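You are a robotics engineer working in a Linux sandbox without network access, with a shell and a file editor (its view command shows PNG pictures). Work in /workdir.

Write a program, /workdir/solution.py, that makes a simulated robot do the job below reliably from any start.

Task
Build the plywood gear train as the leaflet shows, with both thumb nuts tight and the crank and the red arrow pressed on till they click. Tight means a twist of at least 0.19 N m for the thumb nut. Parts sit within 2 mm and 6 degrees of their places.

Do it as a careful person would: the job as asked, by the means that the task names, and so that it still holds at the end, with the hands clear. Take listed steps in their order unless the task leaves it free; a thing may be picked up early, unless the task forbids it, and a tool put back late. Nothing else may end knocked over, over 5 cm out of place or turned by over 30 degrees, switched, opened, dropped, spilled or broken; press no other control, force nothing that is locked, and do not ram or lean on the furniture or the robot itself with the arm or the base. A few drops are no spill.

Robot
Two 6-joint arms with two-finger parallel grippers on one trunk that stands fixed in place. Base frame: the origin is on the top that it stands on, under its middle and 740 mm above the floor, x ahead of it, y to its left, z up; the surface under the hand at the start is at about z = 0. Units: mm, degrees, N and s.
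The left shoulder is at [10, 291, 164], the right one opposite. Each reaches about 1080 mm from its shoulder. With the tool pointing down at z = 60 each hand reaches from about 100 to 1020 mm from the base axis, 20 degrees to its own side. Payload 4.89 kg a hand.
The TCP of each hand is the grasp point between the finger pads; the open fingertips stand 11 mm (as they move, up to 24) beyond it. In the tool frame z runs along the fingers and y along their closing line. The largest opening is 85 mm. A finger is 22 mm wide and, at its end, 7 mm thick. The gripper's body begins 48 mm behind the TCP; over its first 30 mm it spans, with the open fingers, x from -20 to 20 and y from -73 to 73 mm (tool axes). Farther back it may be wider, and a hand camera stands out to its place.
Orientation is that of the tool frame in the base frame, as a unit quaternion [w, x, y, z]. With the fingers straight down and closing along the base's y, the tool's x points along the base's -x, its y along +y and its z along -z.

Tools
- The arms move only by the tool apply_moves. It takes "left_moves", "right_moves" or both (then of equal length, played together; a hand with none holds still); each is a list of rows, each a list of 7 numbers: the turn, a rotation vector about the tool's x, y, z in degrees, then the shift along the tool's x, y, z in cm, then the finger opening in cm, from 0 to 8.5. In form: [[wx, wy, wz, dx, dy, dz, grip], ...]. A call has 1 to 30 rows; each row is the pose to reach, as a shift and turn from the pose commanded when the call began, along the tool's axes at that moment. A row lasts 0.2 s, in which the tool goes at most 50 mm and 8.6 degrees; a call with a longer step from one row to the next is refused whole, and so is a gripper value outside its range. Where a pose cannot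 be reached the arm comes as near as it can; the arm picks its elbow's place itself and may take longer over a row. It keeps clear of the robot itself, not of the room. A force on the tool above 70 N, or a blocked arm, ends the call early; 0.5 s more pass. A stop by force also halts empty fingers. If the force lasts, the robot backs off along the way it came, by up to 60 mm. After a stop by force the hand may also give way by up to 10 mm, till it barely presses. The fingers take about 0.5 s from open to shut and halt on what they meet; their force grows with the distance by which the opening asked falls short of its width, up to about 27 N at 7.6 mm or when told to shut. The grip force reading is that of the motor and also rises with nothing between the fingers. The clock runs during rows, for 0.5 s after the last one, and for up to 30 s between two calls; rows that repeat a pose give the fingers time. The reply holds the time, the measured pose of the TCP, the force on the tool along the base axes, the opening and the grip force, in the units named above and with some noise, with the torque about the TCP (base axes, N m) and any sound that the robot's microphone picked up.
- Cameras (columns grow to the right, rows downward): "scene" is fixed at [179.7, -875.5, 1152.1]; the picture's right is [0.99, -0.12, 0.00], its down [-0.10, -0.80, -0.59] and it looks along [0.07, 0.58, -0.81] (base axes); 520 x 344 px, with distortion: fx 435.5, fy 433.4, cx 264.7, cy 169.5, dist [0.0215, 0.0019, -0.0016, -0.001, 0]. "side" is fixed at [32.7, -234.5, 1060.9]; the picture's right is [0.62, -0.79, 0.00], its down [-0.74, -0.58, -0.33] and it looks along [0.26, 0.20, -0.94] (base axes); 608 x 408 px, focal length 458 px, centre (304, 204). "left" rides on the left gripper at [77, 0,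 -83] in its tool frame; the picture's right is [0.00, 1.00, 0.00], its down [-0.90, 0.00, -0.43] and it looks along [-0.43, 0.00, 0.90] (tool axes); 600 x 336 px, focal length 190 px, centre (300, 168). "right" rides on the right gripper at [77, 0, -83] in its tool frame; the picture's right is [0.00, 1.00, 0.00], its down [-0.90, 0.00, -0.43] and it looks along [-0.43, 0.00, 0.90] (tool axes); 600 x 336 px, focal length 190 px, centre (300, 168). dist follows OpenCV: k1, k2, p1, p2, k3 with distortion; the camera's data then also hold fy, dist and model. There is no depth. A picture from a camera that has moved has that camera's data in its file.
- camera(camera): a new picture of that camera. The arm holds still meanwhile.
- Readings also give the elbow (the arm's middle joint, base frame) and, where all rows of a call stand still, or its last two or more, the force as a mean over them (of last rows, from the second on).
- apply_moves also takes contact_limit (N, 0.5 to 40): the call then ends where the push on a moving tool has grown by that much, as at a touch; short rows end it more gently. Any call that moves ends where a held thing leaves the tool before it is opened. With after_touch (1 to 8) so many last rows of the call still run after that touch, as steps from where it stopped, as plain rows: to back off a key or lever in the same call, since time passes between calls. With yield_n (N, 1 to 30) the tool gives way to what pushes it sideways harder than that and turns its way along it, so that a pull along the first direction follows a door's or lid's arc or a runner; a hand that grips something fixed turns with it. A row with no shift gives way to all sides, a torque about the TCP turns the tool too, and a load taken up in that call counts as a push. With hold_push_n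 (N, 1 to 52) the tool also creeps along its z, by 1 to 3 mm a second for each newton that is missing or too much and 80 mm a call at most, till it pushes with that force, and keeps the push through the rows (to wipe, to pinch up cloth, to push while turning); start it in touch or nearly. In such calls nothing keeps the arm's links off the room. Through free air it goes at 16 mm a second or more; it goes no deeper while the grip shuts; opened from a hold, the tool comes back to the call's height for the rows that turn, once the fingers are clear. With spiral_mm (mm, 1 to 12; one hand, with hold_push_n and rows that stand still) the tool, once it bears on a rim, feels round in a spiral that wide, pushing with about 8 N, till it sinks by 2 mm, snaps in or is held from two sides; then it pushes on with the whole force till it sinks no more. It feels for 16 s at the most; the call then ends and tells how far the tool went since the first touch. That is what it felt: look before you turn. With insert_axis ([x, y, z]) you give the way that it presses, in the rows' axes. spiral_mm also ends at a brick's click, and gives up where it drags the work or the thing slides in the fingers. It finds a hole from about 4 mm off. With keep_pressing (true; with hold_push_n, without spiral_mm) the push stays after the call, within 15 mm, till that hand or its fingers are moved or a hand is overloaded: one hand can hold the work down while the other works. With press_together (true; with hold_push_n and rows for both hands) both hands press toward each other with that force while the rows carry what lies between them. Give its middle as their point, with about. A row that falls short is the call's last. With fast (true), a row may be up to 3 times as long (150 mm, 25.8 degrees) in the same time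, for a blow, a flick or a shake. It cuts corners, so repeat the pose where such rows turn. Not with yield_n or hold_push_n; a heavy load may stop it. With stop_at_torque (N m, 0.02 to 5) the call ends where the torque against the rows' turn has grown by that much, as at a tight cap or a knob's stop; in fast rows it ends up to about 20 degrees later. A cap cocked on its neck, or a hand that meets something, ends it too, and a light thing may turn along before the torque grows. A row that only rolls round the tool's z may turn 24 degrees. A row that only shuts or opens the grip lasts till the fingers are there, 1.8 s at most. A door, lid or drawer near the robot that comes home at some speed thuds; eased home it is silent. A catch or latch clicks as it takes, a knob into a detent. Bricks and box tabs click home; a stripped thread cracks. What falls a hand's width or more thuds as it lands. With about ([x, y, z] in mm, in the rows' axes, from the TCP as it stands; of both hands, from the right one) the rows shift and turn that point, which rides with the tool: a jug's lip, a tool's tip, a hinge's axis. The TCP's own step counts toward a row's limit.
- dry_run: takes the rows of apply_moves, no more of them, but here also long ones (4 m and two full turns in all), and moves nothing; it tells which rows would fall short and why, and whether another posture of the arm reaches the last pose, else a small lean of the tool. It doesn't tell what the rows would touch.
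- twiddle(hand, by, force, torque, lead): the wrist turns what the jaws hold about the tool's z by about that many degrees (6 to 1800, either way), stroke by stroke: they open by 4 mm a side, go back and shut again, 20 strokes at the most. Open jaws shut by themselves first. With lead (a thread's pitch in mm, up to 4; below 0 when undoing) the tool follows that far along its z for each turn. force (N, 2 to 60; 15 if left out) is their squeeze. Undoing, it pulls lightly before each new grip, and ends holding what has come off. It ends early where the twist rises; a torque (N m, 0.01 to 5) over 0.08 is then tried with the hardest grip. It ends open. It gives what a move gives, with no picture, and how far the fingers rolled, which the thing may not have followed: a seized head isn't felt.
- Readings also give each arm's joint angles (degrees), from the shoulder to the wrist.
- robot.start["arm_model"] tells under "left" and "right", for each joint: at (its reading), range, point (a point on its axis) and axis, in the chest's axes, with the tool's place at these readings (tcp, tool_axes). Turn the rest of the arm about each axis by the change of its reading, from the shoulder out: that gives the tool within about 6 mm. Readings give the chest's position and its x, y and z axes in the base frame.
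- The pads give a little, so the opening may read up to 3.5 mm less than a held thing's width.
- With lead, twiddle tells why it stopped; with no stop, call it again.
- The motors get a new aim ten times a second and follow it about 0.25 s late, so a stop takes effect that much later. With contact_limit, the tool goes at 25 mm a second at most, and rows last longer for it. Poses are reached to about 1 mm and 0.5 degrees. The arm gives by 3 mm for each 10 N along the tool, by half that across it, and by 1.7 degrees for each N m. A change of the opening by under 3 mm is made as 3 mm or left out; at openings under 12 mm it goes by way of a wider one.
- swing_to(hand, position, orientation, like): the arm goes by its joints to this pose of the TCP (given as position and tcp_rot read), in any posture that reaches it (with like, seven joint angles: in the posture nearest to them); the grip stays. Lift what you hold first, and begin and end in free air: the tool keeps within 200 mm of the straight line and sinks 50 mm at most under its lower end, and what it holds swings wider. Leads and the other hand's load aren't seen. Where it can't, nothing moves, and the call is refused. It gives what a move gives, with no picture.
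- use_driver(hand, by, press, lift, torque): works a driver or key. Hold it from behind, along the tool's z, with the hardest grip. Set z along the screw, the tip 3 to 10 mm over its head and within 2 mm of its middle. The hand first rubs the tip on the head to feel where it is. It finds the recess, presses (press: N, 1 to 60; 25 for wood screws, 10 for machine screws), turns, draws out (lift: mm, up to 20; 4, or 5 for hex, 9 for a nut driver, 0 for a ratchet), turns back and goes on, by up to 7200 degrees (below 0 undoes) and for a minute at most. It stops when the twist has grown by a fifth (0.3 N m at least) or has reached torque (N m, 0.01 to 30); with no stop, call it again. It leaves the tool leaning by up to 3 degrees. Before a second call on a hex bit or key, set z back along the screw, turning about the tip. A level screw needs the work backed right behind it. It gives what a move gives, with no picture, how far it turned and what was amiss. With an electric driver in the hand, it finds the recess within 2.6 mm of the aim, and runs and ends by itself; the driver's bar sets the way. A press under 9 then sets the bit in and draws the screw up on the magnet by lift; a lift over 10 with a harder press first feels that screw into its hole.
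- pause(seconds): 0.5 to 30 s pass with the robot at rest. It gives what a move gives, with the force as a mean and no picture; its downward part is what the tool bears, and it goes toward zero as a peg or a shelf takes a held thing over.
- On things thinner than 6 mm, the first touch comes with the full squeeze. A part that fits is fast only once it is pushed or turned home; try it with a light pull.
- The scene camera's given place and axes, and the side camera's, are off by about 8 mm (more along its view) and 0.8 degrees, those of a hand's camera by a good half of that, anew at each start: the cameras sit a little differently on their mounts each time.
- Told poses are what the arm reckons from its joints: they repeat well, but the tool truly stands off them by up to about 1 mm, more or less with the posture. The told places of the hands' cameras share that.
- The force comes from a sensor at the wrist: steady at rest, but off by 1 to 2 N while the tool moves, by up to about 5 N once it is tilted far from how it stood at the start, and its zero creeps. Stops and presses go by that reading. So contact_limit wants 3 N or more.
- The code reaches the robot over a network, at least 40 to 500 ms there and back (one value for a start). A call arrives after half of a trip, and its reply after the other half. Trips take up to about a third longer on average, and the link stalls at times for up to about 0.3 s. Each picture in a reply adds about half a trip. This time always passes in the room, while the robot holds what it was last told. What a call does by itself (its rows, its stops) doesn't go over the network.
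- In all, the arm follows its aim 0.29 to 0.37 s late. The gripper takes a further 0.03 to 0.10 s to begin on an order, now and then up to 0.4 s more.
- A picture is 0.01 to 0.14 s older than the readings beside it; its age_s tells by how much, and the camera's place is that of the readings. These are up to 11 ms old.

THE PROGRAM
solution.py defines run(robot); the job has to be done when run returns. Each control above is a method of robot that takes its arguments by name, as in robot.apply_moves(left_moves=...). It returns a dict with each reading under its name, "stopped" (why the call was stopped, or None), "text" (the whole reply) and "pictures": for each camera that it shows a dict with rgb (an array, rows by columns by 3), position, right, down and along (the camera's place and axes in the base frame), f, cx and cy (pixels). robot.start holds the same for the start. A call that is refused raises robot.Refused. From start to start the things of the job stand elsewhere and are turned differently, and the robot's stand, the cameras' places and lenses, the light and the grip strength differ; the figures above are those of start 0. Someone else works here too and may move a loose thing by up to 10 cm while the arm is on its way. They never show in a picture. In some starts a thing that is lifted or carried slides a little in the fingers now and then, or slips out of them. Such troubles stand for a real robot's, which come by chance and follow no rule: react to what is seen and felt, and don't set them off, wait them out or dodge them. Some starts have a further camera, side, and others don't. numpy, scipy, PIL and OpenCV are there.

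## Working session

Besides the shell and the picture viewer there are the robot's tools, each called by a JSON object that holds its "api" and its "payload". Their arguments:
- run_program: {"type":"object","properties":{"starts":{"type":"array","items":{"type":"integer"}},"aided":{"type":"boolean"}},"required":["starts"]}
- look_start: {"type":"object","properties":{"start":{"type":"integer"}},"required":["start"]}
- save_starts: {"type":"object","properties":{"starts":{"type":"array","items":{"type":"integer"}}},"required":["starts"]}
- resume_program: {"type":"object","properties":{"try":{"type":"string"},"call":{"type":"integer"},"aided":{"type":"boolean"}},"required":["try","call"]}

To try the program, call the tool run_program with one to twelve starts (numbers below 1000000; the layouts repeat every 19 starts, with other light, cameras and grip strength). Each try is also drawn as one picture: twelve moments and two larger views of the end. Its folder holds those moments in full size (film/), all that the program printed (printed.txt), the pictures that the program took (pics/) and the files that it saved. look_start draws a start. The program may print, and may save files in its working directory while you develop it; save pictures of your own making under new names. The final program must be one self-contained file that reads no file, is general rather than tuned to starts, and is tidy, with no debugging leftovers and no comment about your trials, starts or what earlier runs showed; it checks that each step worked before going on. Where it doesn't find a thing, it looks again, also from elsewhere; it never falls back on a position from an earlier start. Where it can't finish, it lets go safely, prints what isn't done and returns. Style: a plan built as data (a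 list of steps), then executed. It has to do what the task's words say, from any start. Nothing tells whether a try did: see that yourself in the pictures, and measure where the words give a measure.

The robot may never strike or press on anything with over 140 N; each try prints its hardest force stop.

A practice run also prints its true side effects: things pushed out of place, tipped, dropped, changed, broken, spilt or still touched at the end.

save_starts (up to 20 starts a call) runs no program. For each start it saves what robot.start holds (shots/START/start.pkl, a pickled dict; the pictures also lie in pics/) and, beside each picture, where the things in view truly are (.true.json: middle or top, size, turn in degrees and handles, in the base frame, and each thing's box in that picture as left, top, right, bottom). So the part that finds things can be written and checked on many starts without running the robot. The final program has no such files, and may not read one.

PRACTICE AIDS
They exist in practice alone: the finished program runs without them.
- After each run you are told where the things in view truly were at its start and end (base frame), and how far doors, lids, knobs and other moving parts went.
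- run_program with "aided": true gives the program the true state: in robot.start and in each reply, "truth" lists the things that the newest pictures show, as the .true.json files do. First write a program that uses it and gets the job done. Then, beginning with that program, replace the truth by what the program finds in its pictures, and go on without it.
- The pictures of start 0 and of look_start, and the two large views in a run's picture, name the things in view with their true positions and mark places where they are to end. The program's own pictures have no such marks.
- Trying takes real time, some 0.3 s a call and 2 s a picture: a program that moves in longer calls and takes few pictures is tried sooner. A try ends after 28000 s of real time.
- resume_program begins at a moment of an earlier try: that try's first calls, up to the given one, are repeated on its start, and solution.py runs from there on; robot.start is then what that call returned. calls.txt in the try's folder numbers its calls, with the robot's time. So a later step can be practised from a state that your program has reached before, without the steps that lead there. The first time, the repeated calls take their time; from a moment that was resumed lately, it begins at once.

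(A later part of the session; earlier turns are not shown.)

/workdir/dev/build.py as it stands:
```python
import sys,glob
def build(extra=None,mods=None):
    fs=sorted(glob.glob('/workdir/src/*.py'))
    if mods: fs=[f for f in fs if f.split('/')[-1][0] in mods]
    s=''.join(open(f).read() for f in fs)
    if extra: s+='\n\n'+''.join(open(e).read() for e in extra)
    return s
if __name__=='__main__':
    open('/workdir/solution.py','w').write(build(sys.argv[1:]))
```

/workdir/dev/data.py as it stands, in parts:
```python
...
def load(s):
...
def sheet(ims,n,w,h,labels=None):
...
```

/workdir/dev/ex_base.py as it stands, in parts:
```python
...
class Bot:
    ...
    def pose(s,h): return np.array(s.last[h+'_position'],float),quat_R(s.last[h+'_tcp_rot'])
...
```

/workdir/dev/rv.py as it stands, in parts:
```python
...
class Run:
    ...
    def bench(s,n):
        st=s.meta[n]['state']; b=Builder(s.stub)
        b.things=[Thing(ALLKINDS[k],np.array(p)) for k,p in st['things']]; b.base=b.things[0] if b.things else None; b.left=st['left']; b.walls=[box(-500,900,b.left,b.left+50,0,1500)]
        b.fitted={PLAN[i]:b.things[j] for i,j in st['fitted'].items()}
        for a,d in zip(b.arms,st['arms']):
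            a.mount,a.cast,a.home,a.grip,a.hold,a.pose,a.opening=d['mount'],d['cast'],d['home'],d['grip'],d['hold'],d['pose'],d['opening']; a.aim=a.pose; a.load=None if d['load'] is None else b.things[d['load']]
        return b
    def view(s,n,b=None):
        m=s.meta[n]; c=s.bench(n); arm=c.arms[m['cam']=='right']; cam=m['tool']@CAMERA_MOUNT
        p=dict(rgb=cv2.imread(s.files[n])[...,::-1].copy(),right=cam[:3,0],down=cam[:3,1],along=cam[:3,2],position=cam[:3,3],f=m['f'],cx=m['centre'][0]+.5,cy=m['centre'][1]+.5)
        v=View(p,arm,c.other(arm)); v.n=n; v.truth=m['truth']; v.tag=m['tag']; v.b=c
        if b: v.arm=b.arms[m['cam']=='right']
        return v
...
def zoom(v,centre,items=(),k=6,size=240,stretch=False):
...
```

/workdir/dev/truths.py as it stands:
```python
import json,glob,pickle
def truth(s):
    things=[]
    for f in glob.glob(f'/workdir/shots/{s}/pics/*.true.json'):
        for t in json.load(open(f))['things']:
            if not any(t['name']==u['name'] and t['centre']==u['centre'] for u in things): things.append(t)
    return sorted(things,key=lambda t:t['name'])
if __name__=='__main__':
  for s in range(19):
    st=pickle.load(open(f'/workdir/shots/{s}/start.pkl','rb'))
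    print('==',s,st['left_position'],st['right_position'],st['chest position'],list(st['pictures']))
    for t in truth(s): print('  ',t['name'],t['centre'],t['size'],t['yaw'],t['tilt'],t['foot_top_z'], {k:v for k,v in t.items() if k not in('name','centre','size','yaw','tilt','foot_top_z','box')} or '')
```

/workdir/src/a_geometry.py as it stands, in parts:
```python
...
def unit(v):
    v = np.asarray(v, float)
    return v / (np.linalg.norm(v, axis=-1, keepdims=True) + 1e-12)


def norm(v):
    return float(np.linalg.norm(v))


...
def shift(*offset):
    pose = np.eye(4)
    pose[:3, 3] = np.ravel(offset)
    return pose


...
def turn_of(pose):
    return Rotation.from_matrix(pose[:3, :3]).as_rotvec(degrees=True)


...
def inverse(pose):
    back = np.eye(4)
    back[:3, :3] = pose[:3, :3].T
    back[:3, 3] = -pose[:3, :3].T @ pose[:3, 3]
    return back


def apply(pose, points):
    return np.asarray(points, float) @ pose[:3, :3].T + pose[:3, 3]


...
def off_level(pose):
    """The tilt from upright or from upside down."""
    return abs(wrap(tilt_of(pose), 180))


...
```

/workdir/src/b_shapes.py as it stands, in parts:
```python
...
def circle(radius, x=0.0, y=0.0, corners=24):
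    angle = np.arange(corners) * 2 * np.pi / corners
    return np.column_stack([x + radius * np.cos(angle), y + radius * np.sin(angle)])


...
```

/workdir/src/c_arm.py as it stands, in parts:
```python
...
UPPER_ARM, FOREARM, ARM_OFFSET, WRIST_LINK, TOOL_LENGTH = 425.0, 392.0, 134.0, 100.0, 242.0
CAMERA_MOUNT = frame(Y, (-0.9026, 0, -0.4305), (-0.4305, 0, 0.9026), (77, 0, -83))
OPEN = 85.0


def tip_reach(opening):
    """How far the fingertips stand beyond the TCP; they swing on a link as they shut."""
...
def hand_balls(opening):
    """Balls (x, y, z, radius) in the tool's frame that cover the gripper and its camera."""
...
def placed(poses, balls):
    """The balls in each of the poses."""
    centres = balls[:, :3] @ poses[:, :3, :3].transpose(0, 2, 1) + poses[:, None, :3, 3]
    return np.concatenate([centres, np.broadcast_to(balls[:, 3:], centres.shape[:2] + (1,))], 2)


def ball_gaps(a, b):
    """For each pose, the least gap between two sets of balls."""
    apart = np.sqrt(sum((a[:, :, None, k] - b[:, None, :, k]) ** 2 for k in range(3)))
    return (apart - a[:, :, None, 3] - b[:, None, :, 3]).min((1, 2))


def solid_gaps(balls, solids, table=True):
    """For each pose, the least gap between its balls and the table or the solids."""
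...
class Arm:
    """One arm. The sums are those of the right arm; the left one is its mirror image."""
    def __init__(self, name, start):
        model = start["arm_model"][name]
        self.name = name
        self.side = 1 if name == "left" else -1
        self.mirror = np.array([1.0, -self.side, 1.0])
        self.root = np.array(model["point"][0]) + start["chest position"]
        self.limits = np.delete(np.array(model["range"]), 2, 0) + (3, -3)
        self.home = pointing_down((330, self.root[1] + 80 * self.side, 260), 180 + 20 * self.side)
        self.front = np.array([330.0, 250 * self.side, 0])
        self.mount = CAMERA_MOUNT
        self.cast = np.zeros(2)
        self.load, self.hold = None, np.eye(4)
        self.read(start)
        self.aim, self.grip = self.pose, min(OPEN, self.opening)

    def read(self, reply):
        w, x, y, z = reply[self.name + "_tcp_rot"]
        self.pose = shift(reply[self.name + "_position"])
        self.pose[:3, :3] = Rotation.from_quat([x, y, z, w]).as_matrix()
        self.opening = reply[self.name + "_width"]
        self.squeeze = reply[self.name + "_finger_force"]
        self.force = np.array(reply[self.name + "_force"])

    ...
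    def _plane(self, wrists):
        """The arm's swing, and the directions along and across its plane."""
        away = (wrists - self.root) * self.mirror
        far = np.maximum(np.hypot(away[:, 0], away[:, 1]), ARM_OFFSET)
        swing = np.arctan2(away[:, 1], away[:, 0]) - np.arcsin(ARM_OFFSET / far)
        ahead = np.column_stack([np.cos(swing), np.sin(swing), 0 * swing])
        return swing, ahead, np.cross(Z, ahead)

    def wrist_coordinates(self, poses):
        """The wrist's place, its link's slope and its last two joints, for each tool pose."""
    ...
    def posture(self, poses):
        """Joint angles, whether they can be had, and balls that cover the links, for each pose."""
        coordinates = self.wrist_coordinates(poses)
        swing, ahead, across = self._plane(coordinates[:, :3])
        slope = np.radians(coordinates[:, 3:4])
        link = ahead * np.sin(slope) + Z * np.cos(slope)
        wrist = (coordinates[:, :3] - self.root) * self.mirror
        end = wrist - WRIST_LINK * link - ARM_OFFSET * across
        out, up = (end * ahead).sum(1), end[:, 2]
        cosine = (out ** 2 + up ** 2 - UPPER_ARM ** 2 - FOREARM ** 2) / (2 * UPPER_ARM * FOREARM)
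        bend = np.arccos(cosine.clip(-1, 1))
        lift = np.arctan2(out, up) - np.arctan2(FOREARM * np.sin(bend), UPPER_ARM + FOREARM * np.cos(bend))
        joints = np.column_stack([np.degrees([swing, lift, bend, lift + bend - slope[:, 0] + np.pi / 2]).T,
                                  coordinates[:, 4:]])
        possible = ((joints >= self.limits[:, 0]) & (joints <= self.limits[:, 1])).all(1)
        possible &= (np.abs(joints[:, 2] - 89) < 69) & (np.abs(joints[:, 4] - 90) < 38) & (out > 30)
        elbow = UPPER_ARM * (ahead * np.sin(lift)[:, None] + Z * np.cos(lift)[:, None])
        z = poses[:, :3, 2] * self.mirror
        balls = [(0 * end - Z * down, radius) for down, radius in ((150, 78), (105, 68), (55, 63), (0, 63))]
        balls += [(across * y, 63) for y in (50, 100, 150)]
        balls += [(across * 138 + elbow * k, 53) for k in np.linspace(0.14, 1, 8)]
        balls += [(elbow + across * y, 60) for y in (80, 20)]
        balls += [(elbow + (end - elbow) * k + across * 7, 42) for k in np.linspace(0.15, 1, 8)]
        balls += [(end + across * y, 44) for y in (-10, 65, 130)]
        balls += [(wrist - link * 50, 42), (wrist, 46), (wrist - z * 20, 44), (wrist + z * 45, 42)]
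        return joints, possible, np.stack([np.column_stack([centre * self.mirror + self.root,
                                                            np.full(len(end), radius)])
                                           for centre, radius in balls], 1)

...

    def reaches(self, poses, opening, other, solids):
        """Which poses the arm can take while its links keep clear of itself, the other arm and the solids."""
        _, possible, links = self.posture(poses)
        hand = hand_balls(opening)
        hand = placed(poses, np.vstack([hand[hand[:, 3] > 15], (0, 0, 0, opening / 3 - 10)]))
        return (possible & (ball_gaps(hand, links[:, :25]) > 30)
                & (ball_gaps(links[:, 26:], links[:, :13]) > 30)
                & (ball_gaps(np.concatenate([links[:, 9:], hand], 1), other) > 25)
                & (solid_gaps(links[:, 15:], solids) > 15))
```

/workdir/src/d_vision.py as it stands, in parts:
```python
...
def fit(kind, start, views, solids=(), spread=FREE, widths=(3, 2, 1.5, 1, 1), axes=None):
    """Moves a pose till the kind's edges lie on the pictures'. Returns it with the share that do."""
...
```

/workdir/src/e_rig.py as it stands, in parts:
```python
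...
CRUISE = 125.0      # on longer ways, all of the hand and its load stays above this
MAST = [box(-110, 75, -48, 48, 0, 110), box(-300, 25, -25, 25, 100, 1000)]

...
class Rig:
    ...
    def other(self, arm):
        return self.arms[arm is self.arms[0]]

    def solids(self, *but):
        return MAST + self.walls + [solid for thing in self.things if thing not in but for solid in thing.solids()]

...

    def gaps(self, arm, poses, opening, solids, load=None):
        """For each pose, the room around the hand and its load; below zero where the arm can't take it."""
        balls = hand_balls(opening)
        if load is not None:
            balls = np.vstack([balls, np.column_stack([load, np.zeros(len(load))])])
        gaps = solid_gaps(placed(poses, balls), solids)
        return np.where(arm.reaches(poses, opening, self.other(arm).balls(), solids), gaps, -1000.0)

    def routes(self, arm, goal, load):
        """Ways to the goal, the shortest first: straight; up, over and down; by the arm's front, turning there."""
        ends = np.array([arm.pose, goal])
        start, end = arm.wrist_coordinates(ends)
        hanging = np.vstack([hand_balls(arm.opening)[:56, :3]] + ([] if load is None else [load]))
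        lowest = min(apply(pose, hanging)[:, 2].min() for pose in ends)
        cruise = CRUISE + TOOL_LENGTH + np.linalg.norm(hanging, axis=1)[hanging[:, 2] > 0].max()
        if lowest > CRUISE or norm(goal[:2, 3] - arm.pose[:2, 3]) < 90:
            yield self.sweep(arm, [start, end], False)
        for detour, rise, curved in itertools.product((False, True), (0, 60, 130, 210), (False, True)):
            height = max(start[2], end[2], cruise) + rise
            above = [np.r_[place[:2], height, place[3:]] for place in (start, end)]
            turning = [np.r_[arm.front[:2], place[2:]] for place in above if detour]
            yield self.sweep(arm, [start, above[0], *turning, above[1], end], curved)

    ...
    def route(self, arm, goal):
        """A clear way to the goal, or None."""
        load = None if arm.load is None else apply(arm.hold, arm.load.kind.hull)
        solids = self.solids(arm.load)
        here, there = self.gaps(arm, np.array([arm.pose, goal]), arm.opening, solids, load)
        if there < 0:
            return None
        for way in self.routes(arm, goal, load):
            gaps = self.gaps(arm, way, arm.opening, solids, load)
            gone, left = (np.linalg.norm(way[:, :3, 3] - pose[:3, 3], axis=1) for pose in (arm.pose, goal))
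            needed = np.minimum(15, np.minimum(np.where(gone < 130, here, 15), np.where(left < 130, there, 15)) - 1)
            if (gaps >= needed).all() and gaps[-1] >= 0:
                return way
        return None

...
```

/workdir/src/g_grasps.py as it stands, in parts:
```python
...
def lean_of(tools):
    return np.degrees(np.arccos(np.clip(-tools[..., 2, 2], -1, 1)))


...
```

```bash
cd /workdir && export OMP_NUM_THREADS=1 OPENBLAS_NUM_THREADS=1; cat > dev/k2.py <<'E'
exec(open('/workdir/dev/data.py').read())
import re,collections
np.set_printoptions(precision=1,suppress=True,linewidth=200)
st=pickle.load(open('/workdir/shots/0/start.pkl','rb')); A={n:Arm(n,st) for n in('left','right')}
D=[];C=collections.Counter()
for r in glob.glob('/workdir/runs/013*/dry.pkl'):
    for name,far,nearp,op,t in pickle.load(open(r,'rb'))[0]:
        m=re.search(r'short: row 7 \(row 7: (.*?); short by ([\d.]+) mm and ([\d.]+)',t)
        C[m.group(1) if m else t[:40]]+=1
        if m and float(m.group(3))<1:
            p=shift(unit(far[:3,3]-nearp[:3,3])*float(m.group(2)))@nearp
            if name=='left': M=np.diag([1,-1,1,1.]); p=M@p@M
            D.append((p,op,m.group(1),name))
a=A['right']
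B=[d for d in D if 'body' in d[2]]; P=np.array([d[0] for d in B]); OP=np.array([d[1] for d in B])
J,ok,L=a.posture(P)
E
cat > /tmp/a.py <<'E'
exec(open('/workdir/dev/k2.py').read())
print(C.most_common(8))
g=np.array([ball_gaps(placed(p[None],hand_balls(o)[hand_balls(o)[:,3]>15]),l[None,:25])[0] for p,o,l in zip(P,OP,L)])
print(np.percentile(g,[0,5,25,50,75,90,95,100]),ok.mean())
import matplotlib
E
python /tmp/a.py
```

```text
[("the arm would meet the robot's body", 1435), ("the arm can't take that pose from this posture", 163), ('left hand would fall short: row 6, 7 (ro', 106), ('right hand would fall short: row 6, 7 (r', 89), ('joint 6 at its end (1 is at the shoulder)', 85), ('every row is in reach', 66), ('left hand would fall short: row 5, 6, 7 ', 48), ('right hand would fall short: row 5, 6, 7', 44)]
[ -2.9   7.8  16.5  35.   67.8  93.3  96.3 133.3] 0.5595818815331011Traceback (most recent call last):
  File "/tmp/a.py", line 5, in <module>
    import matplotlib
ModuleNotFoundError: No module named 'matplotlib'
```

```bash
cd /workdir && export OMP_NUM_THREADS=1 OPENBLAS_NUM_THREADS=1; cat >> dev/k2.py <<'E'
def skeleton(a,poses):
    co=a.wrist_coordinates(poses); sw,ahead,across=a._plane(co[:,:3]); J=a.posture(poses)[0]; lift=np.radians(J[:,1:2]); sl=np.radians(co[:,3:4])
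    link=ahead*np.sin(sl)+Z*np.cos(sl); wrist=co[:,:3]; end=wrist-100*link-134*across; elbow=a.root+425*(ahead*np.sin(lift)+Z*np.cos(lift)); root=a.root+0*end
    return dict(root=root,foot=root*(1,1,0),sh=root+134*across,el=elbow+134*across,el0=elbow,end=end,w2=end+134*across,wrist=wrist,tcp=poses[:,:3,3],flange=wrist+100*poses[:,:3,2],cam=(poses@np.array([77,0,-83,1.]))[:,:3],across=across,ahead=ahead)
def segd(p,a,b):
    t=(((p-a)*(b-a)).sum(1)/((b-a)**2).sum(1)).clip(0,1); return np.linalg.norm(p-a-t[:,None]*(b-a),axis=1)
def scatter(x,y,c=None,w=420,h=320,lab=''):
    im=np.full((h,w,3),255,'u1'); x0,x1,y0,y1=x.min(),x.max(),y.min(),y.max()
    for i in range(len(x)):
        col=(0,0,0) if c is None else tuple(int(v) for v in cv2.applyColorMap(np.uint8([[255*(c[i]-c.min())/(np.ptp(c)+1e-9)]]),cv2.COLORMAP_JET)[0,0])
        cv2.circle(im,(int(10+(x[i]-x0)/(x1-x0)*(w-20)),int(h-10-(y[i]-y0)/(y1-y0)*(h-30))),1,col,-1)
    cv2.putText(im,'%s x%.0f..%.0f y%.0f..%.0f'%(lab,x0,x1,y0,y1),(4,12),0,.42,(0,0,0),1); return im
E
cat > /tmp/a.py <<'E'
exec(open('/workdir/dev/k2.py').read())
S=skeleton(a,P); lean=lean_of(P)
k=lean<0.1
loc=lambda v:np.column_stack([((v-S['root'])*S['ahead']).sum(1),((v-S['root'])*S['across']).sum(1),v[:,2]])
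t=loc(S['tcp']); c=loc(S['cam']); roll=np.degrees(np.arctan2(c[:,1]-t[:,1],c[:,0]-t[:,0]))
ims=[scatter(roll[k],t[k,0],t[k,2],lab='roll vs out, col z'),scatter(t[k,2],t[k,0],np.abs(roll[k]),lab='z vs out, col roll'),scatter(roll[k],t[k,0],OP[k],lab='col open'),
 scatter(roll,segd(S['cam'],S['sh'],S['el']),t[:,2],lab='cam-upper'),scatter(roll,segd(S['cam'],S['root'],S['foot']),t[:,2],lab='cam-foot'),scatter(roll,segd(S['cam'],S['root'],S['sh']),t[:,2],lab='cam-shoulder')]
cv2.imwrite('/workdir/v/k.png',sheet(ims,3,420,320))
E
python /tmp/a.py
```

```text
(no output)
```

View /workdir/v/k.png

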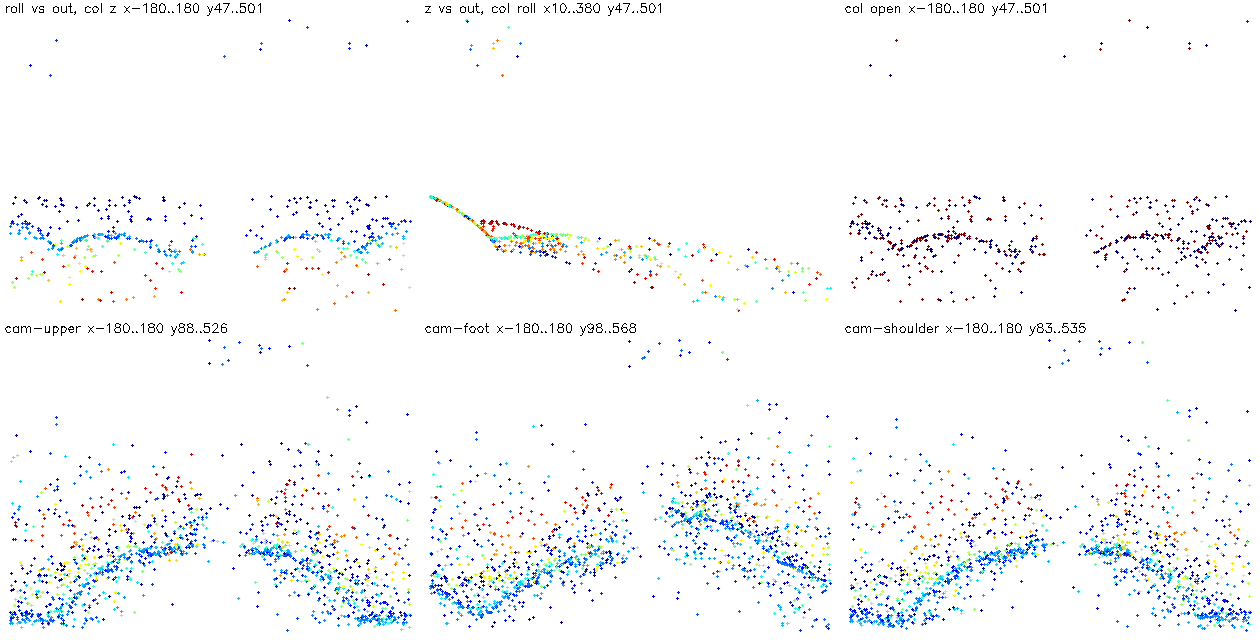

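```bash
cd /workdir && export OMP_NUM_THREADS=1 OPENBLAS_NUM_THREADS=1; cat > /tmp/a.py <<'E'
exec(open('/workdir/dev/k2.py').read())
from scipy.optimize import least_squares
S=skeleton(a,P); lean=lean_of(P)
far=np.hypot(*(P[:,:2,3]-a.root[:2]).T)
print('far ones',(far>380).sum()); print(np.column_stack([P[far>380,:3,3],lean[far>380]])[:12])
def ssd(p0,p1,q0,q1):
    return np.min([segd(p0+(p1-p0)*t,q0,q1) for t in np.linspace(0,1,11)],0)
segs=dict(fore=('el0','end'),w1=('end','w2'),w2=('w2','wrist'),w3=('wrist','flange'),hand=('flange','tcp'),cam=('cam','cam'))
prox=dict(foot=('root','foot'),sh=('root','sh'),upper=('sh','el'))
ims=[]
for n,(u,v) in segs.items():
  for m,(p,q) in prox.items():
    d=ssd(S[u],S[v],S[p],S[q]); h,e=np.histogram(d,np.arange(0,400,2)); k=np.convolve(h,[1,1,1],'same').argmax()
    print(n,m,'min %.0f p2 %.0f peak %.0f n %d'%(d.min(),np.percentile(d,2),e[k]+1,h[k-1:k+2].sum()))
print(np.percentile(J[:,2],[50,60,70,80,90,100]),np.histogram(J[:,2],np.arange(140,166,1))[0])
E
python /tmp/a.py
```

```text
far ones 64
[[  81.1   83.8   95.7   35. ]
 [ 187.    -7.   213.8   65.9]
 [ 360.5  -79.6  185.2   63. ]
 [  83.2   54.6   69.3    0. ]
 [  43.2   42.9   91.2    0. ]
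 [ 432.6 -621.9  183.1   52.6]
 [  37.3   66.7   72.4    0. ]
 [ 398.7 -673.    45.5   39.6]
 [  43.1  -12.1   87.3   33.3]
 [  48.5   61.1   75.7   25.8]
 [ 319.6 -113.1  134.2   50.5]
 [ 369.  -140.4   87.3   39.9]]
fore foot min 144 p2 149 peak 153 n 346
fore sh min 144 p2 149 peak 153 n 344
fore upper min 134 p2 134 peak 133 n 1435
w1 foot min 144 p2 149 peak 153 n 346
w1 sh min 144 p2 149 peak 153 n 344
w1 upper min 133 p2 138 peak 141 n 356
w2 foot min 197 p2 201 peak 203 n 391
w2 sh min 144 p2 149 peak 153 n 344
w2 upper min 133 p2 138 peak 141 n 357
w3 foot min 173 p2 197 peak 233 n 160
w3 sh min 149 p2 157 peak 189 n 172
w3 upper min 135 p2 156 peak 189 n 185
hand foot min 93 p2 118 peak 207 n 148
hand sh min 91 p2 104 peak 161 n 167
hand upper min 89 p2 107 peak 161 n 183
cam foot min 98 p2 122 peak 203 n 70
cam sh min 83 p2 91 peak 201 n 99
cam upper min 88 p2 98 peak 203 n 98
[152.7 155.2 158.  158.8 158.9 160.2] [ 20  20  26  24  21  38  23  34  24  40  48  50  60  56  56  47  54  62 320 108   4   0   0   0   0]
```

```bash
cd /workdir && export OMP_NUM_THREADS=1 OPENBLAS_NUM_THREADS=1; cat > /tmp/a.py <<'E'
exec(open('/workdir/dev/k2.py').read())
from scipy.optimize import least_squares
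far=np.hypot(*(P[:,:2,3]-a.root[:2]).T); k=(far<380)&(J[:,2]<157.5)&(np.abs(J[:,4]-90)<45)&(P[:,0,3]>70)
P=P[k]; OP=OP[k]; J=J[k]; S=skeleton(a,P); print(k.sum())
up=unit(S['el']-S['sh'])
def gaps(x,full=False):
    H=x[:24].reshape(6,4); r=x[24:]
    caps=[(S['root']+Z*r[0],S['foot'],r[1]),(S['root']+S['across']*r[2],S['root']+S['across']*r[3],r[4]),(S['root']+S['across']*r[5]+up*r[7],S['root']+S['across']*r[5]+up*425,r[6])]
    G=np.array([[segd((P@np.r_[h[:3],1])[:,:3],p,q)-h[3]-rr for p,q,rr in caps] for h in H]).reshape(18,-1)
    return G if full else G.min(0)
best=None; rng=np.random.default_rng(0)
x0=np.array([0,0,-140,60, 77,0,-100,35, 0,45,-60,45, 0,-45,-60,45, 0,0,-20,40, -40,0,-110,40, 30,85,0,140,85,138,80,0],float)
for it in range(14):
    xs=(x0 if best is None or it%3==0 else best.x)+rng.normal(0,12,len(x0))*(it>0)
    s=least_squares(lambda x:np.r_[gaps(x),(x-x0)*0.02],xs,loss='soft_l1',f_scale=2,max_nfev=60)
    if best is None or s.cost<best.cost: best=s
x=best.x; print(best.cost); print(x[:24].reshape(6,4),x[24:]); g=gaps(x); print(np.percentile(g,[0,2,10,25,50,75,90,95,98,100])); print(np.bincount(gaps(x,1).argmin(0),minlength=18).reshape(6,3))
o=np.argsort(-g)[:12]; print(np.column_stack([g[o],P[o,:3,3],lean_of(P[o]),J[o],OP[o]]))
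E
python /tmp/a.py
```

```text
933
509.59486074391293
[[ -10.9    0.3 -140.1   85.1]
 [  58.1    4.8 -110.9   40.7]
 [  27.5   74.8 -106.4   30.7]
 [  -0.     0.2 -241.7  445.2]
 [   0.6    6.4  -55.5   20.2]
 [ -56.4   27.8 -136.6   58.1]] [  -13.5  -192.2     3.4   171.8  -242.8 -1749.6  1496.5   402.9]
[-10.5  -3.1  -1.   -0.3   0.1   0.5   0.7   0.8   1.1   2. ]
[[  0   0   0]
 [  0   0   0]
 [  0   0   0]
 [  0   1 932]
 [  0   0   0]
 [  0   0   0]]
[[   2.   244.8 -517.   357.3   12.9  -66.4  -54.5  120.4   78.7   90.8   -6.9   85. ]
 [   1.7  300.  -490.6  320.3   18.7  -45.   -51.6  128.3   95.1   93.3  101.    85. ]
 [   1.7  253.1 -492.2  295.    16.7  -43.2  -52.   129.8   88.5  103.   -49.9   35. ]
 [   1.6  186.4 -544.1  321.    26.1  -55.7  -53.4  128.1   84.8  114.3   71.9   85. ]
 [   1.5  219.6 -505.1  311.8   26.2  -39.9  -54.3  130.    87.3  113.6  -67.3   35. ]
 [   1.3  267.8 -338.6  315.    26.   -39.9  -72.8  131.1   80.    75.2   41.3   85. ]
 [   1.3  267.2 -488.2  282.5    8.3  -58.8  -54.7  130.2   83.6   88.1  126.5   35. ]
 [   1.2  260.5 -436.9  263.     0.   -46.6  -51.8  130.3   78.5   90.    25.7   85. ]
 [   1.2  261.  -414.   240.8    0.3  -40.2  -52.8  133.8   81.3   89.9   16.4   35. ]
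 [   1.2  259.5 -450.7  231.8    0.   -50.3  -52.6  135.    82.5   90.     6.1   35. ]
 [   1.2  257.7 -414.5  264.4    0.   -41.1  -52.5  130.2   77.7   90.    12.2   35. ]
 [   1.1  264.4 -444.5  217.9    0.   -47.4  -51.8  137.    85.1   90.    36.5   85. ]]
```

```bash
cd /workdir && export OMP_NUM_THREADS=1 OPENBLAS_NUM_THREADS=1; cat > /tmp/a.py <<'E'
exec(open('/workdir/dev/k2.py').read())
S=skeleton(a,P); side=np.array([d[3]=='left' for d in B]).astype(float)
k=(J[:,2]<157.5)&(np.abs(J[:,4]-90)<45)
g=np.array([ball_gaps(placed(p[None],hand_balls(o)[hand_balls(o)[:,3]>15]),l[None,:25])[0] for p,o,l in zip(P,OP,L)])
k2=k&(g>55); print(k.sum(),k2.sum())
el=S['el']; t=S['tcp']
ims=[scatter(el[k2,0],el[k2,1],side[k2],lab='elbow xy side'),scatter(el[k2,0],el[k2,1],el[k2,2],lab='elbow xy, z'),scatter(t[k2,0],t[k2,1],t[k2,2],lab='tcp xy'),scatter(J[k,0],J[k,1],g[k],lab='J1 J2 gap'),scatter(J[k,1],g[k],side[k],lab='J2 gap'),scatter(J[k2,0],J[k2,1],side[k2],lab='J1 J2')]
cv2.imwrite('/workdir/v/k.png',sheet(ims,3,420,320))
E
python /tmp/a.py
```

```text
968 236
```

View /workdir/v/k.png

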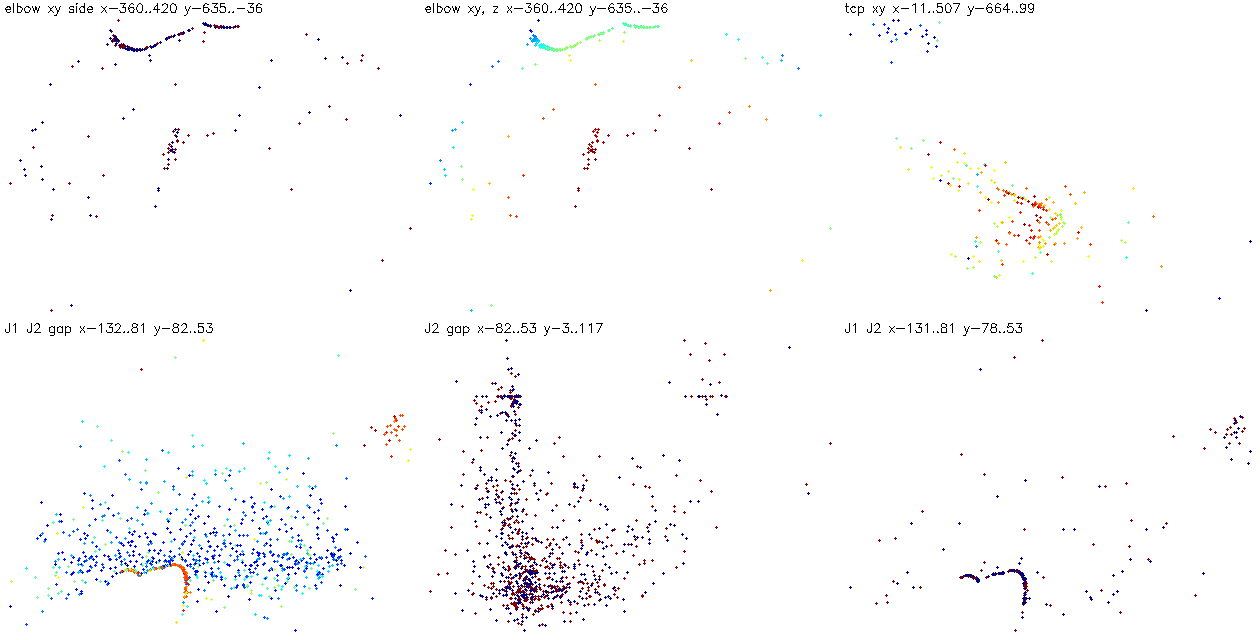

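```bash
cd /workdir && export OMP_NUM_THREADS=1 OPENBLAS_NUM_THREADS=1; cat > /tmp/a.py <<'E'
exec(open('/workdir/dev/k2.py').read())
from scipy.optimize import least_squares
S=skeleton(a,P); el=S['el']
m=(el[:,0]<150)&(el[:,1]>-110); print('mast',m.sum(),np.percentile(J[m,0],[0,2,98,100]),np.percentile(J[m,1],[0,50,98,100]),np.percentile(el[m,1],[0,5,50]))
far=np.hypot(*(P[:,:2,3]-a.root[:2]).T); k=(far<380)&(J[:,2]<157.5)&(np.abs(J[:,4]-90)<45)&(P[:,0,3]>70)&~m
P=P[k]; OP=OP[k]; J=J[k]; S=skeleton(a,P); print(k.sum())
up=unit(S['el']-S['sh'])
def gaps(x,full=False):
    H=x[:20].reshape(5,4); r=x[20:]
    caps=[(S['root']+Z*r[0],S['foot'],r[1]),(S['root']+S['across']*r[2],S['root']+S['across']*r[3],r[4]),(S['root']+S['across']*r[5]+up*r[7],S['root']+S['across']*r[5]+up*425,r[6])]
    G=np.array([[segd((P@np.r_[h[:3],1])[:,:3],p,q)-h[3]-rr for p,q,rr in caps] for h in H]).reshape(15,-1)
    return G if full else G.min(0)
best=None; rng=np.random.default_rng(0)
x0=np.array([0,0,-140,70, 77,0,-100,45, 0,0,-80,70, 0,0,-200,60, 0,0,-20,50, 0,80,0,150,80,138,70,0],float)
for it in range(16):
    xs=np.clip((x0 if best is None or it%3==0 else best.x)+rng.normal(0,10,len(x0))*(it>0),x0-49,x0+49)
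    s=least_squares(lambda x:np.r_[gaps(x),(x-x0)*0.03],xs,loss='soft_l1',f_scale=2,max_nfev=60,bounds=(x0-50,x0+50))
    if best is None or s.cost<best.cost: best=s
x=best.x; print(best.cost); print(x[:20].reshape(5,4),x[20:]); g=gaps(x); print(np.percentile(g,[0,2,10,25,50,75,90,95,98,100])); print(np.bincount(gaps(x,1).argmin(0),minlength=15).reshape(5,3))
o=np.argsort(-g)[:14]; print(np.column_stack([g[o],P[o,:3,3],lean_of(P[o]),J[o],OP[o]]))
E
python /tmp/a.py
```

```text
mast 307 [-82.3 -79.7 -37.2 -31.8] [-78.4 -53.3 -44.8 -41.9] [-109.9  -99.2  -78.3]
648
3548.7067659103977
[[   0.7   38.5  -90.    54.4]
 [  74.1   -0.3 -116.5   39.5]
 [  -0.9  -47.2  -43.6   47. ]
 [  -0.2    1.2 -200.    62.5]
 [   0.7   43.4  -23.7   38.6]] [ 23.7  76.5  -0.6 178.7  44.1 134.2  81.5  14. ]
[-17.9 -11.8  -6.4  -2.7   0.1   2.6   6.5   9.8  12.3  25.9]
[[  1   0 111]
 [  4   0 124]
 [ 48   2 198]
 [  0   0   0]
 [ 40   0 120]]
[[  25.9  105.8 -322.1   65.8   68.6   40.2    9.   140.4   82.6  111.5    5.2   85. ]
 [  25.6  115.1 -298.8   42.4   50.1   26.7   -2.1  145.8   94.6  102.1   -4.8   85. ]
 [  19.4  182.  -384.1   53.3   55.3    5.7    0.3  144.8   94.8  117.2  -24.9   35. ]
 [  19.3  143.1 -527.8   29.8   49.2  -72.3    0.9  146.4  101.8  111.2  107.5   35. ]
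 [  18.2  233.4 -407.9   99.2    6.7  -36.   -51.4  153.5   97.9   95.3 -168.1   85. ]
 [  17.2  242.  -365.9  118.4    0.   -28.3  -56.8  152.1   95.3   90.  -174.8   85. ]
 [  17.   132.  -524.8   13.9   59.6  -85.8   12.7  143.1   97.7  106.7  -75.3   85. ]
 [  16.2  155.1 -464.6   36.5   63.   -35.     8.4  145.7   95.2  118.7 -160.7   35. ]
 [  16.1  202.1 -558.1   92.7    0.   -86.7  -52.1  155.4  103.4   90.  -163.6   35. ]
 [  15.6  157.5 -484.9  216.9   44.9  -38.7  -33.1  134.2   66.5  120.8  153.6   35. ]
 [  14.5  174.  -383.5  122.4   68.4   16.6   -1.1  138.3   73.2  122.9  157.3   85. ]
 [  14.1  186.4 -334.3   52.3   38.    27.3  -15.2  152.3  111.   118.6  -66.    35. ]
 [  13.6  214.1 -418.    43.1   26.7  -25.8  -22.2  153.9  109.8  105.6 -132.1   35. ]
 [  12.3  151.5 -484.5  180.6   55.9  -53.   -18.2  134.4   64.1  114.3   62.7   35. ]]
```

```bash
cd /workdir && export OMP_NUM_THREADS=1 OPENBLAS_NUM_THREADS=1; cat > /tmp/a.py <<'E'
exec(open('/workdir/dev/k2.py').read())
S=skeleton(a,P); el=S['el']
m=(J[:,1]<-49.5)&(J[:,0]>-85)&(J[:,0]<-36)
far=np.hypot(*(P[:,:2,3]-a.root[:2]).T); k=(far<380)&(J[:,2]<157.5)&(np.abs(J[:,4]-90)<38)&(P[:,0,3]>70)&~m&ok
P=P[k]; OP=OP[k]; J=J[k]; L=L[k]; print(k.sum())
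for op in (None,85,35):
  G=[]
  for p,o,l in zip(P,OP,L):
    o=op or o; h=hand_balls(o); h=placed(p[None],np.vstack([h[h[:,3]>15],(0,0,0,o/3-10)]))[0]; h=np.vstack([h,l[26:]])
    d=np.linalg.norm(h[:,None,:3]-l[None,:13,:3],axis=2)-h[:,None,3]-l[None,:13,3]; i,j=np.unravel_index(d.argmin(),d.shape); G.append((d.min(),i,j))
  G=np.array(G); print(op,np.percentile(G[:,0],[0,5,25,50,75,90,95,98,100]),[np.median(G[OP==o,0]).round(1) for o in(85,35)])
  if op==85:
    for i in np.unique(G[:,1]): q=G[G[:,1]==i]; print(int(i),len(q),np.percentile(q[:,0],[10,50,90,100]))
    for j in np.unique(G[:,2]): q=G[G[:,2]==j]; print('link',int(j),len(q),np.percentile(q[:,0],[10,50,90,100]))
h=hand_balls(85); print(h[h[:,3]>15])
E
python /tmp/a.py
```

```text
597
None [-2.9  5.9 12.9 19.3 31.5 39.9 46.7 52.9 57.5] [np.float64(15.3), np.float64(24.6)]
85 [-2.9  5.8 11.6 15.9 22.6 34.8 40.8 44.  52.9] [np.float64(15.3), np.float64(16.3)]
0 171 [ 9.8 17.5 31.9 46. ]
3 173 [ 9.7 17.  33.  45.7]
8 11 [13.8 15.2 20.2 35.3]
9 158 [ 4.9 10.7 15.  43. ]
11 84 [15.5 27.7 43.3 52.9]
link 0 7 [ 7.5 17.3 38.5 40.8]
link 1 6 [14.6 22.6 29.7 34.6]
link 2 4 [25.3 34.9 38.2 39.2]
link 3 6 [13.7 38.4 45.7 47.4]
link 4 64 [ 4.4 15.6 38.9 52.9]
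link 5 192 [ 5.8 14.4 29.2 47. ]
link 6 316 [10.2 16.3 34.5 50.9]
link 7 2 [20.1 22.7 25.3 25.9]
35 [-2.9  6.8 14.1 23.9 34.6 42.6 48.5 53.6 64.9] [np.float64(23.1), np.float64(24.6)]
[[   0.   -62.5  -61.2   25. ]
 [   0.   -52.   -78.    27. ]
 [   0.   -16.   -68.    25. ]
 [   0.    62.5  -61.2   25. ]
 [   0.    52.   -78.    27. ]
 [   0.    16.   -68.    25. ]
 [   0.     0.  -115.    50. ]
 [   0.     0.  -160.    46. ]
 [ -42.     0.  -104.    34. ]
 [  80.     0.  -101.    30. ]
 [  55.     0.  -122.    22. ]]
```

```bash
cd /workdir && export OMP_NUM_THREADS=1 OPENBLAS_NUM_THREADS=1; cat > /tmp/a.py <<'E'
exec(open('/workdir/dev/k2.py').read())
from scipy.optimize import least_squares
m=(J[:,1]<-49.5)&(J[:,0]>-85)&(J[:,0]<-36)
far=np.hypot(*(P[:,:2,3]-a.root[:2]).T); k=(far<380)&(J[:,2]<157.5)&(np.abs(J[:,4]-90)<38)&(P[:,0,3]>70)&~m&ok
P=P[k]; OP=OP[k]; J=J[k]; L=L[k]; print(k.sum())
def balls(x): return np.array([(0,s*x[0],x[1],x[2]) for s in(-1,1)]+[(0,s*x[3],x[4],x[5]) for s in(-1,1)]+[(x[6],0,x[7],x[8]),(x[9],0,x[10],x[11])])
def gaps(x,fix=False):
    l=L[:,:15].copy()
    if not fix: l[:,:4,3]+=x[12]; l[:,4:7,3]+=x[13]; l[:,7:,3]+=x[14]
    return ball_gaps(placed(P,balls(x)),l)
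x0=np.array([42,-88,60,45,-30,50,76,-116,50,-20,-130,60,0,0,0.]); rng=np.random.default_rng(0)
for fix in (False,True):
  best=None
  for it in range(8):
    s=least_squares(lambda x:np.r_[gaps(x,fix),(x-x0)*.03],x0+rng.normal(0,6,15),loss='soft_l1',f_scale=2,max_nfev=40,bounds=(x0-45,x0+45))
    if best is None or s.cost<best.cost: best=s
  g=gaps(best.x,fix); print(best.cost,best.x,np.percentile(g,[0,2,10,25,50,75,90,95,98,100]))
E
python /tmp/a.py
```

```text
597
2837.5513989354313 [  69.   -49.5   46.2   43.9    1.6   44.1   88.3 -101.9   45.4  -22.5  -95.9   73.4   -7.2  -11.    -4.7] [-26.3 -13.9  -7.2  -2.7   0.2   2.1   4.6   6.2   7.8  11.5]
2896.364689238865 [  69.1  -49.8   35.    44.     1.6   34.2   88.  -102.1   34.7  -21.4  -98.8   64.1   -0.    -0.    -0. ] [-23.7 -14.   -7.1  -2.9   0.1   2.4   4.7   5.9   8.   14.1]
```

```bash
cd /workdir && export OMP_NUM_THREADS=1 OPENBLAS_NUM_THREADS=1; python - <<'E'
def sub(f,a,b,n=1):
    s=open(f).read(); assert s.count(a)>=1,(f,a); open(f,'w').write(s.replace(a,b) if n==0 else s.replace(a,b,n))
s=open('src/c_arm.py').read()
i=s.index('    def reaches(self')
s=s[:i]+'''    def reaches(self, poses, load, other, solids):
        """Which poses the arm can take while it keeps clear of itself and the other arm, and its links of the solids."""
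        _, possible, links = self.posture(poses)
        hand = placed(poses, np.vstack([HAND_BULK, load[::5] + (0, 0, 0, 15)]))
        return (possible & (ball_gaps(hand, links[:, :15]) > self.caution)
                & (ball_gaps(links[:, 26:], links[:, :13]) > 30)
                & (ball_gaps(np.concatenate([links[:, 9:], hand], 1), other) > 20)
                & (solid_gaps(links[:, 15:], solids) > 15))
'''
s=s.replace("OPEN = 85.0\n","""OPEN = 85.0
HAND_BULK = np.array([(0, -69, -50, 35), (0, 69, -50, 35), (0, -44, 2, 34), (0, 44, 2, 34),
                      (88, 0, -102, 35), (-21, 0, -99, 64)], float)     # as the robot reckons it against itself
""")
s=s.replace("        self.load, self.hold = None, np.eye(4)\n","        self.load, self.hold = None, np.eye(4)\n        self.caution = 5.0\n")
s=s.replace("""        elbow = UPPER_ARM * (ahead""","""        possible &= (joints[:, 1] > -49.5) | (np.abs(joints[:, 0] + 60.5) > 24.5)      # the elbow and the mast
        elbow = UPPER_ARM * (ahead""")
open('src/c_arm.py','w').write(s)
sub('src/e_rig.py','''    def gaps(self, arm, poses, opening, solids, load=None):
        """For each pose, the room around the hand and its load; below zero where the arm can't take it."""
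        balls = hand_balls(opening)
        if load is not None:
            balls = np.vstack([balls, np.column_stack([load, np.zeros(len(load))])])
        gaps = solid_gaps(placed(poses, balls), solids)
        return np.where(arm.reaches(poses, opening, self.other(arm).balls(), solids), gaps, -1000.0)
''','''    def gaps(self, arm, poses, opening, solids, load=NO_LOAD):
        """For each pose, the room around the hand and its load; below zero where the arm can't take it."""
        gaps = solid_gaps(placed(poses, np.vstack([hand_balls(opening), load])), solids)
        return np.where(arm.reaches(poses, load, self.other(arm).balls(), solids), gaps, -1000.0)
''')
sub('src/e_rig.py','''np.vstack([hand_balls(arm.opening)[:56, :3]] + ([] if load is None else [load]))''','''np.vstack([hand_balls(arm.opening)[:56], load])[:, :3]''')
sub('src/e_rig.py','''        load = None if arm.load is None else apply(arm.hold, arm.load.kind.hull)''','''        load = np.pad(apply(arm.hold, arm.load.kind.hull), ((0, 0), (0, 1))) if arm.load else NO_LOAD''')
sub('src/e_rig.py','''MAST = [''','''NO_LOAD = np.zeros((0, 4))
MAST = [''')
E
cat > /tmp/a.py <<'E'
exec(open('/workdir/dev/rv.py').read())
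np.set_printoptions(precision=2,suppress=True,linewidth=200)
ims=[];labs=[]
for run,ns in (('012_start21',(88,91,120,144,147)),('012_start23',(144,147)),('012_start29',(146,))):
  r=Run(run)
  for n in ns:
    v=r.view(n); arm=v.arm; k=arm.load.kind; p0=v.tool@arm.hold; axes=v.tool@shift(apply(arm.hold,k.middle))
    T=min((t for t in v.truth if t['name']==k.name),key=lambda t:norm(t['centre']-apply(p0,k.middle)))
    for sp,w in (((3,1,.3,.3,1,3),(3,2,1.5,1,1)),((3,1,3,.5,8,3),(5,4,3,2,1.5,1,1))):
        p,s=fit(k,p0,[v],(),sp,w,axes); d=inverse(axes)@p@inverse(p0)@axes
        print(run,n,k.name,'%.2f'%s,d[:3,3],turn_of(d),'err',apply(p,k.middle)-T['centre'],'tilt %.1f'%off_level(p),T['tilt'])
    ims.append(zoom(v,apply(p,k.middle),[(k,p)],k=3.5,size=320)); labs.append(f'{run} {n}')
cv2.imwrite('/workdir/v/a.png',sheet(ims,4,320,320,labs))
E
python /tmp/a.py
```

```text
012_start21 88 tall spacer 0.47 [2.72 0.17 0.04] [ 0.01 -0.19  0.13] err [ 0.94 -0.38  0.04] tilt 0.4 0
012_start21 88 tall spacer 0.51 [2.1  0.07 0.98] [ 0.02 -1.03  0.11] err [ 0.5  -0.25 -0.98] tilt 1.2 0
012_start21 91 tall spacer 0.51 [ 0.07 -0.07  0.03] [-0.   -0.26 -0.02] err [ 1.8  -0.26  0.15] tilt 0.4 0
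012_start21 91 tall spacer 0.55 [-0.26 -0.11  0.45] [ 0.   -1.21  0.02] err [ 1.55 -0.2  -0.32] tilt 1.3 0
012_start21 120 drive pinion 0.64 [0.84 0.07 0.16] [ 0.04 -0.85 -0.35] err [-1.09  0.04 -1.09] tilt 0.8 0
012_start21 120 drive pinion 0.67 [0.09 0.05 1.19] [ 0.06 -0.35 -0.3 ] err [-0.04 -0.06 -1.81] tilt 0.3 0
012_start21 144 crank 0.29 [ 0.28 -0.16  0.04] [-0.01  0.43  0.5 ] err [-0.71 -1.71  1.19] tilt 0.7 6
012_start21 144 crank 0.46 [-0.62 -0.27  2.3 ] [0.01 6.79 1.34] err [-0.32 -0.9  -1.07] tilt 7.1 6
012_start21 147 crank 0.30 [-0.24 -0.01  0.03] [-0.01  0.17  0.38] err [-0.43 -2.32  1.12] tilt 0.5 6
012_start21 147 crank 0.49 [-1.46 -0.1   2.83] [0.02 5.84 0.98] err [ 0.07 -1.2  -1.68] tilt 6.2 6
012_start23 144 crank 0.33 [ 0.21  0.19 -0.04] [-0.01 -0.18  1.22] err [-0.    0.08 -0.15] tilt 0.1 0
012_start23 144 crank 0.34 [ 0.55  0.21 -0.61] [-0.02 -0.15  1.31] err [-0.32  0.21  0.42] tilt 0.2 0
012_start23 147 crank 0.33 [ 0.04 -0.02 -0.04] [-0.02 -0.25  0.39] err [ 0.75 -0.04 -0.01] tilt 0.3 0
012_start23 147 crank 0.33 [ 0.27 -0.   -0.41] [-0.03 -0.38  0.45] err [0.53 0.04 0.36] tilt 0.4 0
012_start29 146 crank 0.37 [ 0.06  0.08 -0.09] [-0.04 -0.41 -0.02] err [-0.67  0.06  0.08] tilt 0.3 1
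012_start29 146 crank 0.39 [ 0.79  0.12 -1.15] [-0.07 -0.32  0.2 ] err [-0.48 -0.63  1.15] tilt 0.2 1
```

View /workdir/v/a.png

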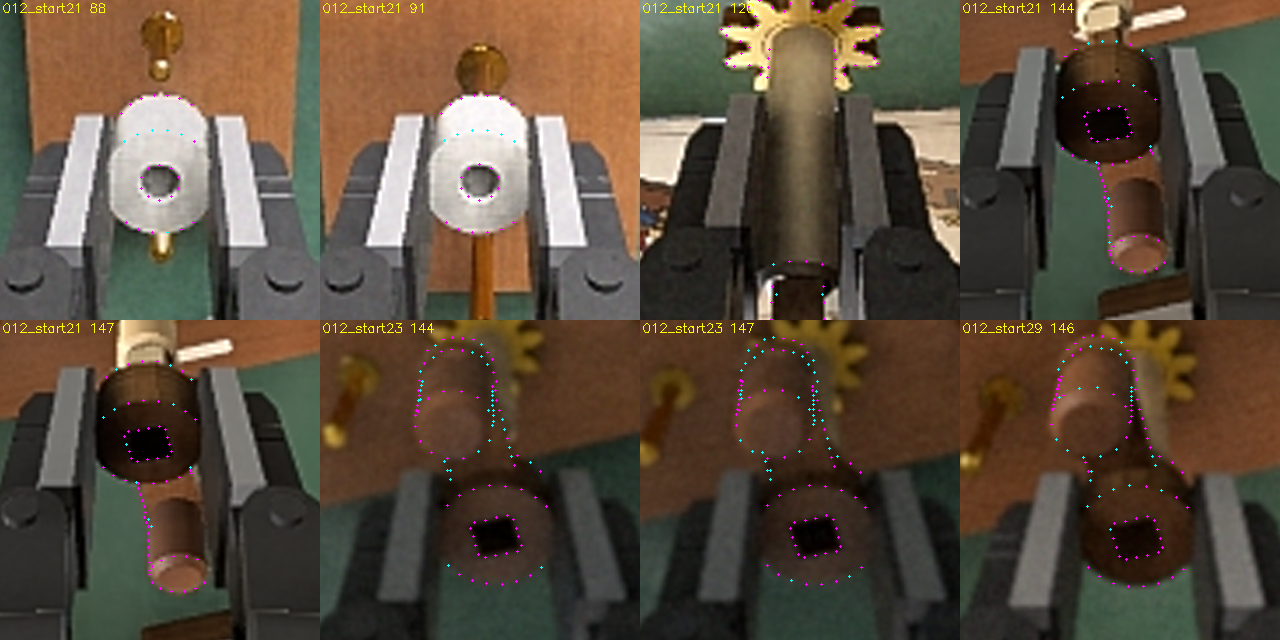

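```bash
cd /workdir && export OMP_NUM_THREADS=1 OPENBLAS_NUM_THREADS=1; grep -h " round" runs/012*/log.txt; cat > /tmp/a.py <<'E'
exec(open('/workdir/dev/rv.py').read())
np.set_printoptions(precision=1,suppress=True,linewidth=200)
r=Run('011_start23')
for n in (325,329,332,335,355,359,362,365,368):
    a=r.bench(n).arms[1]; print(n,round(a.facing),a.posture(a.pose[None])[0][0,5].round(),[(t['centre'],t['yaw']) for t in r.meta[n]['truth'] if 'nut' in t['name'] and t['centre'][2]>50])
E
python /tmp/a.py
```

```text
 round 3 drive pinion c[144.45 263.42  34.19] yaw 87.8 tilt 0.0 ~err[-0.5  0.4  0.2] yaw 88 tilt 0
 round 3 drive pinion c[444.5  549.91  34.27] yaw -105.8 tilt 0.1 ~err[-0.5 -0.1  0.3] yaw -106 tilt 0
 round 3 drive pinion c[333.58 234.26  50.28] yaw -110.7 tilt 0.0 ~err[-0.4  0.3  0.3] yaw 69 tilt 0
 round 3 drive pinion c[249.89 165.42  34.12] yaw -177.9 tilt 0.0 ~err[-0.1  0.4  0.1] yaw -178 tilt 0
 round 3 drive pinion c[461.5  188.42  33.89] yaw -166.3 tilt 0.0 ~err[ 0.5  0.4 -0.1] yaw -166 tilt 0
325 -92 -30.0 [([331.0, 259.0, 86.0], -47.0)]
329 88 150.0 [([331.0, 258.0, 72.0], -47.0)]
332 88 150.0 [([330.0, 258.0, 70.0], -47.0)]
335 88 150.0 [([330.0, 258.0, 68.0], -46.0)]
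355 88 138.0 [([322.0, 33.0, 85.0], -31.0), ([330.0, 258.0, 68.0], -46.0)]
359 88 137.0 [([321.0, 34.0, 72.0], -20.0), ([330.0, 258.0, 68.0], -47.0)]
362 88 137.0 [([321.0, 34.0, 70.0], -17.0), ([330.0, 258.0, 68.0], -47.0)]
365 88 137.0 [([320.0, 34.0, 68.0], -16.0), ([330.0, 258.0, 68.0], -47.0)]
368 -111 -24.0 [([320.0, 34.0, 68.0], -38.0), ([330.0, 258.0, 68.0], -47.0)]
```

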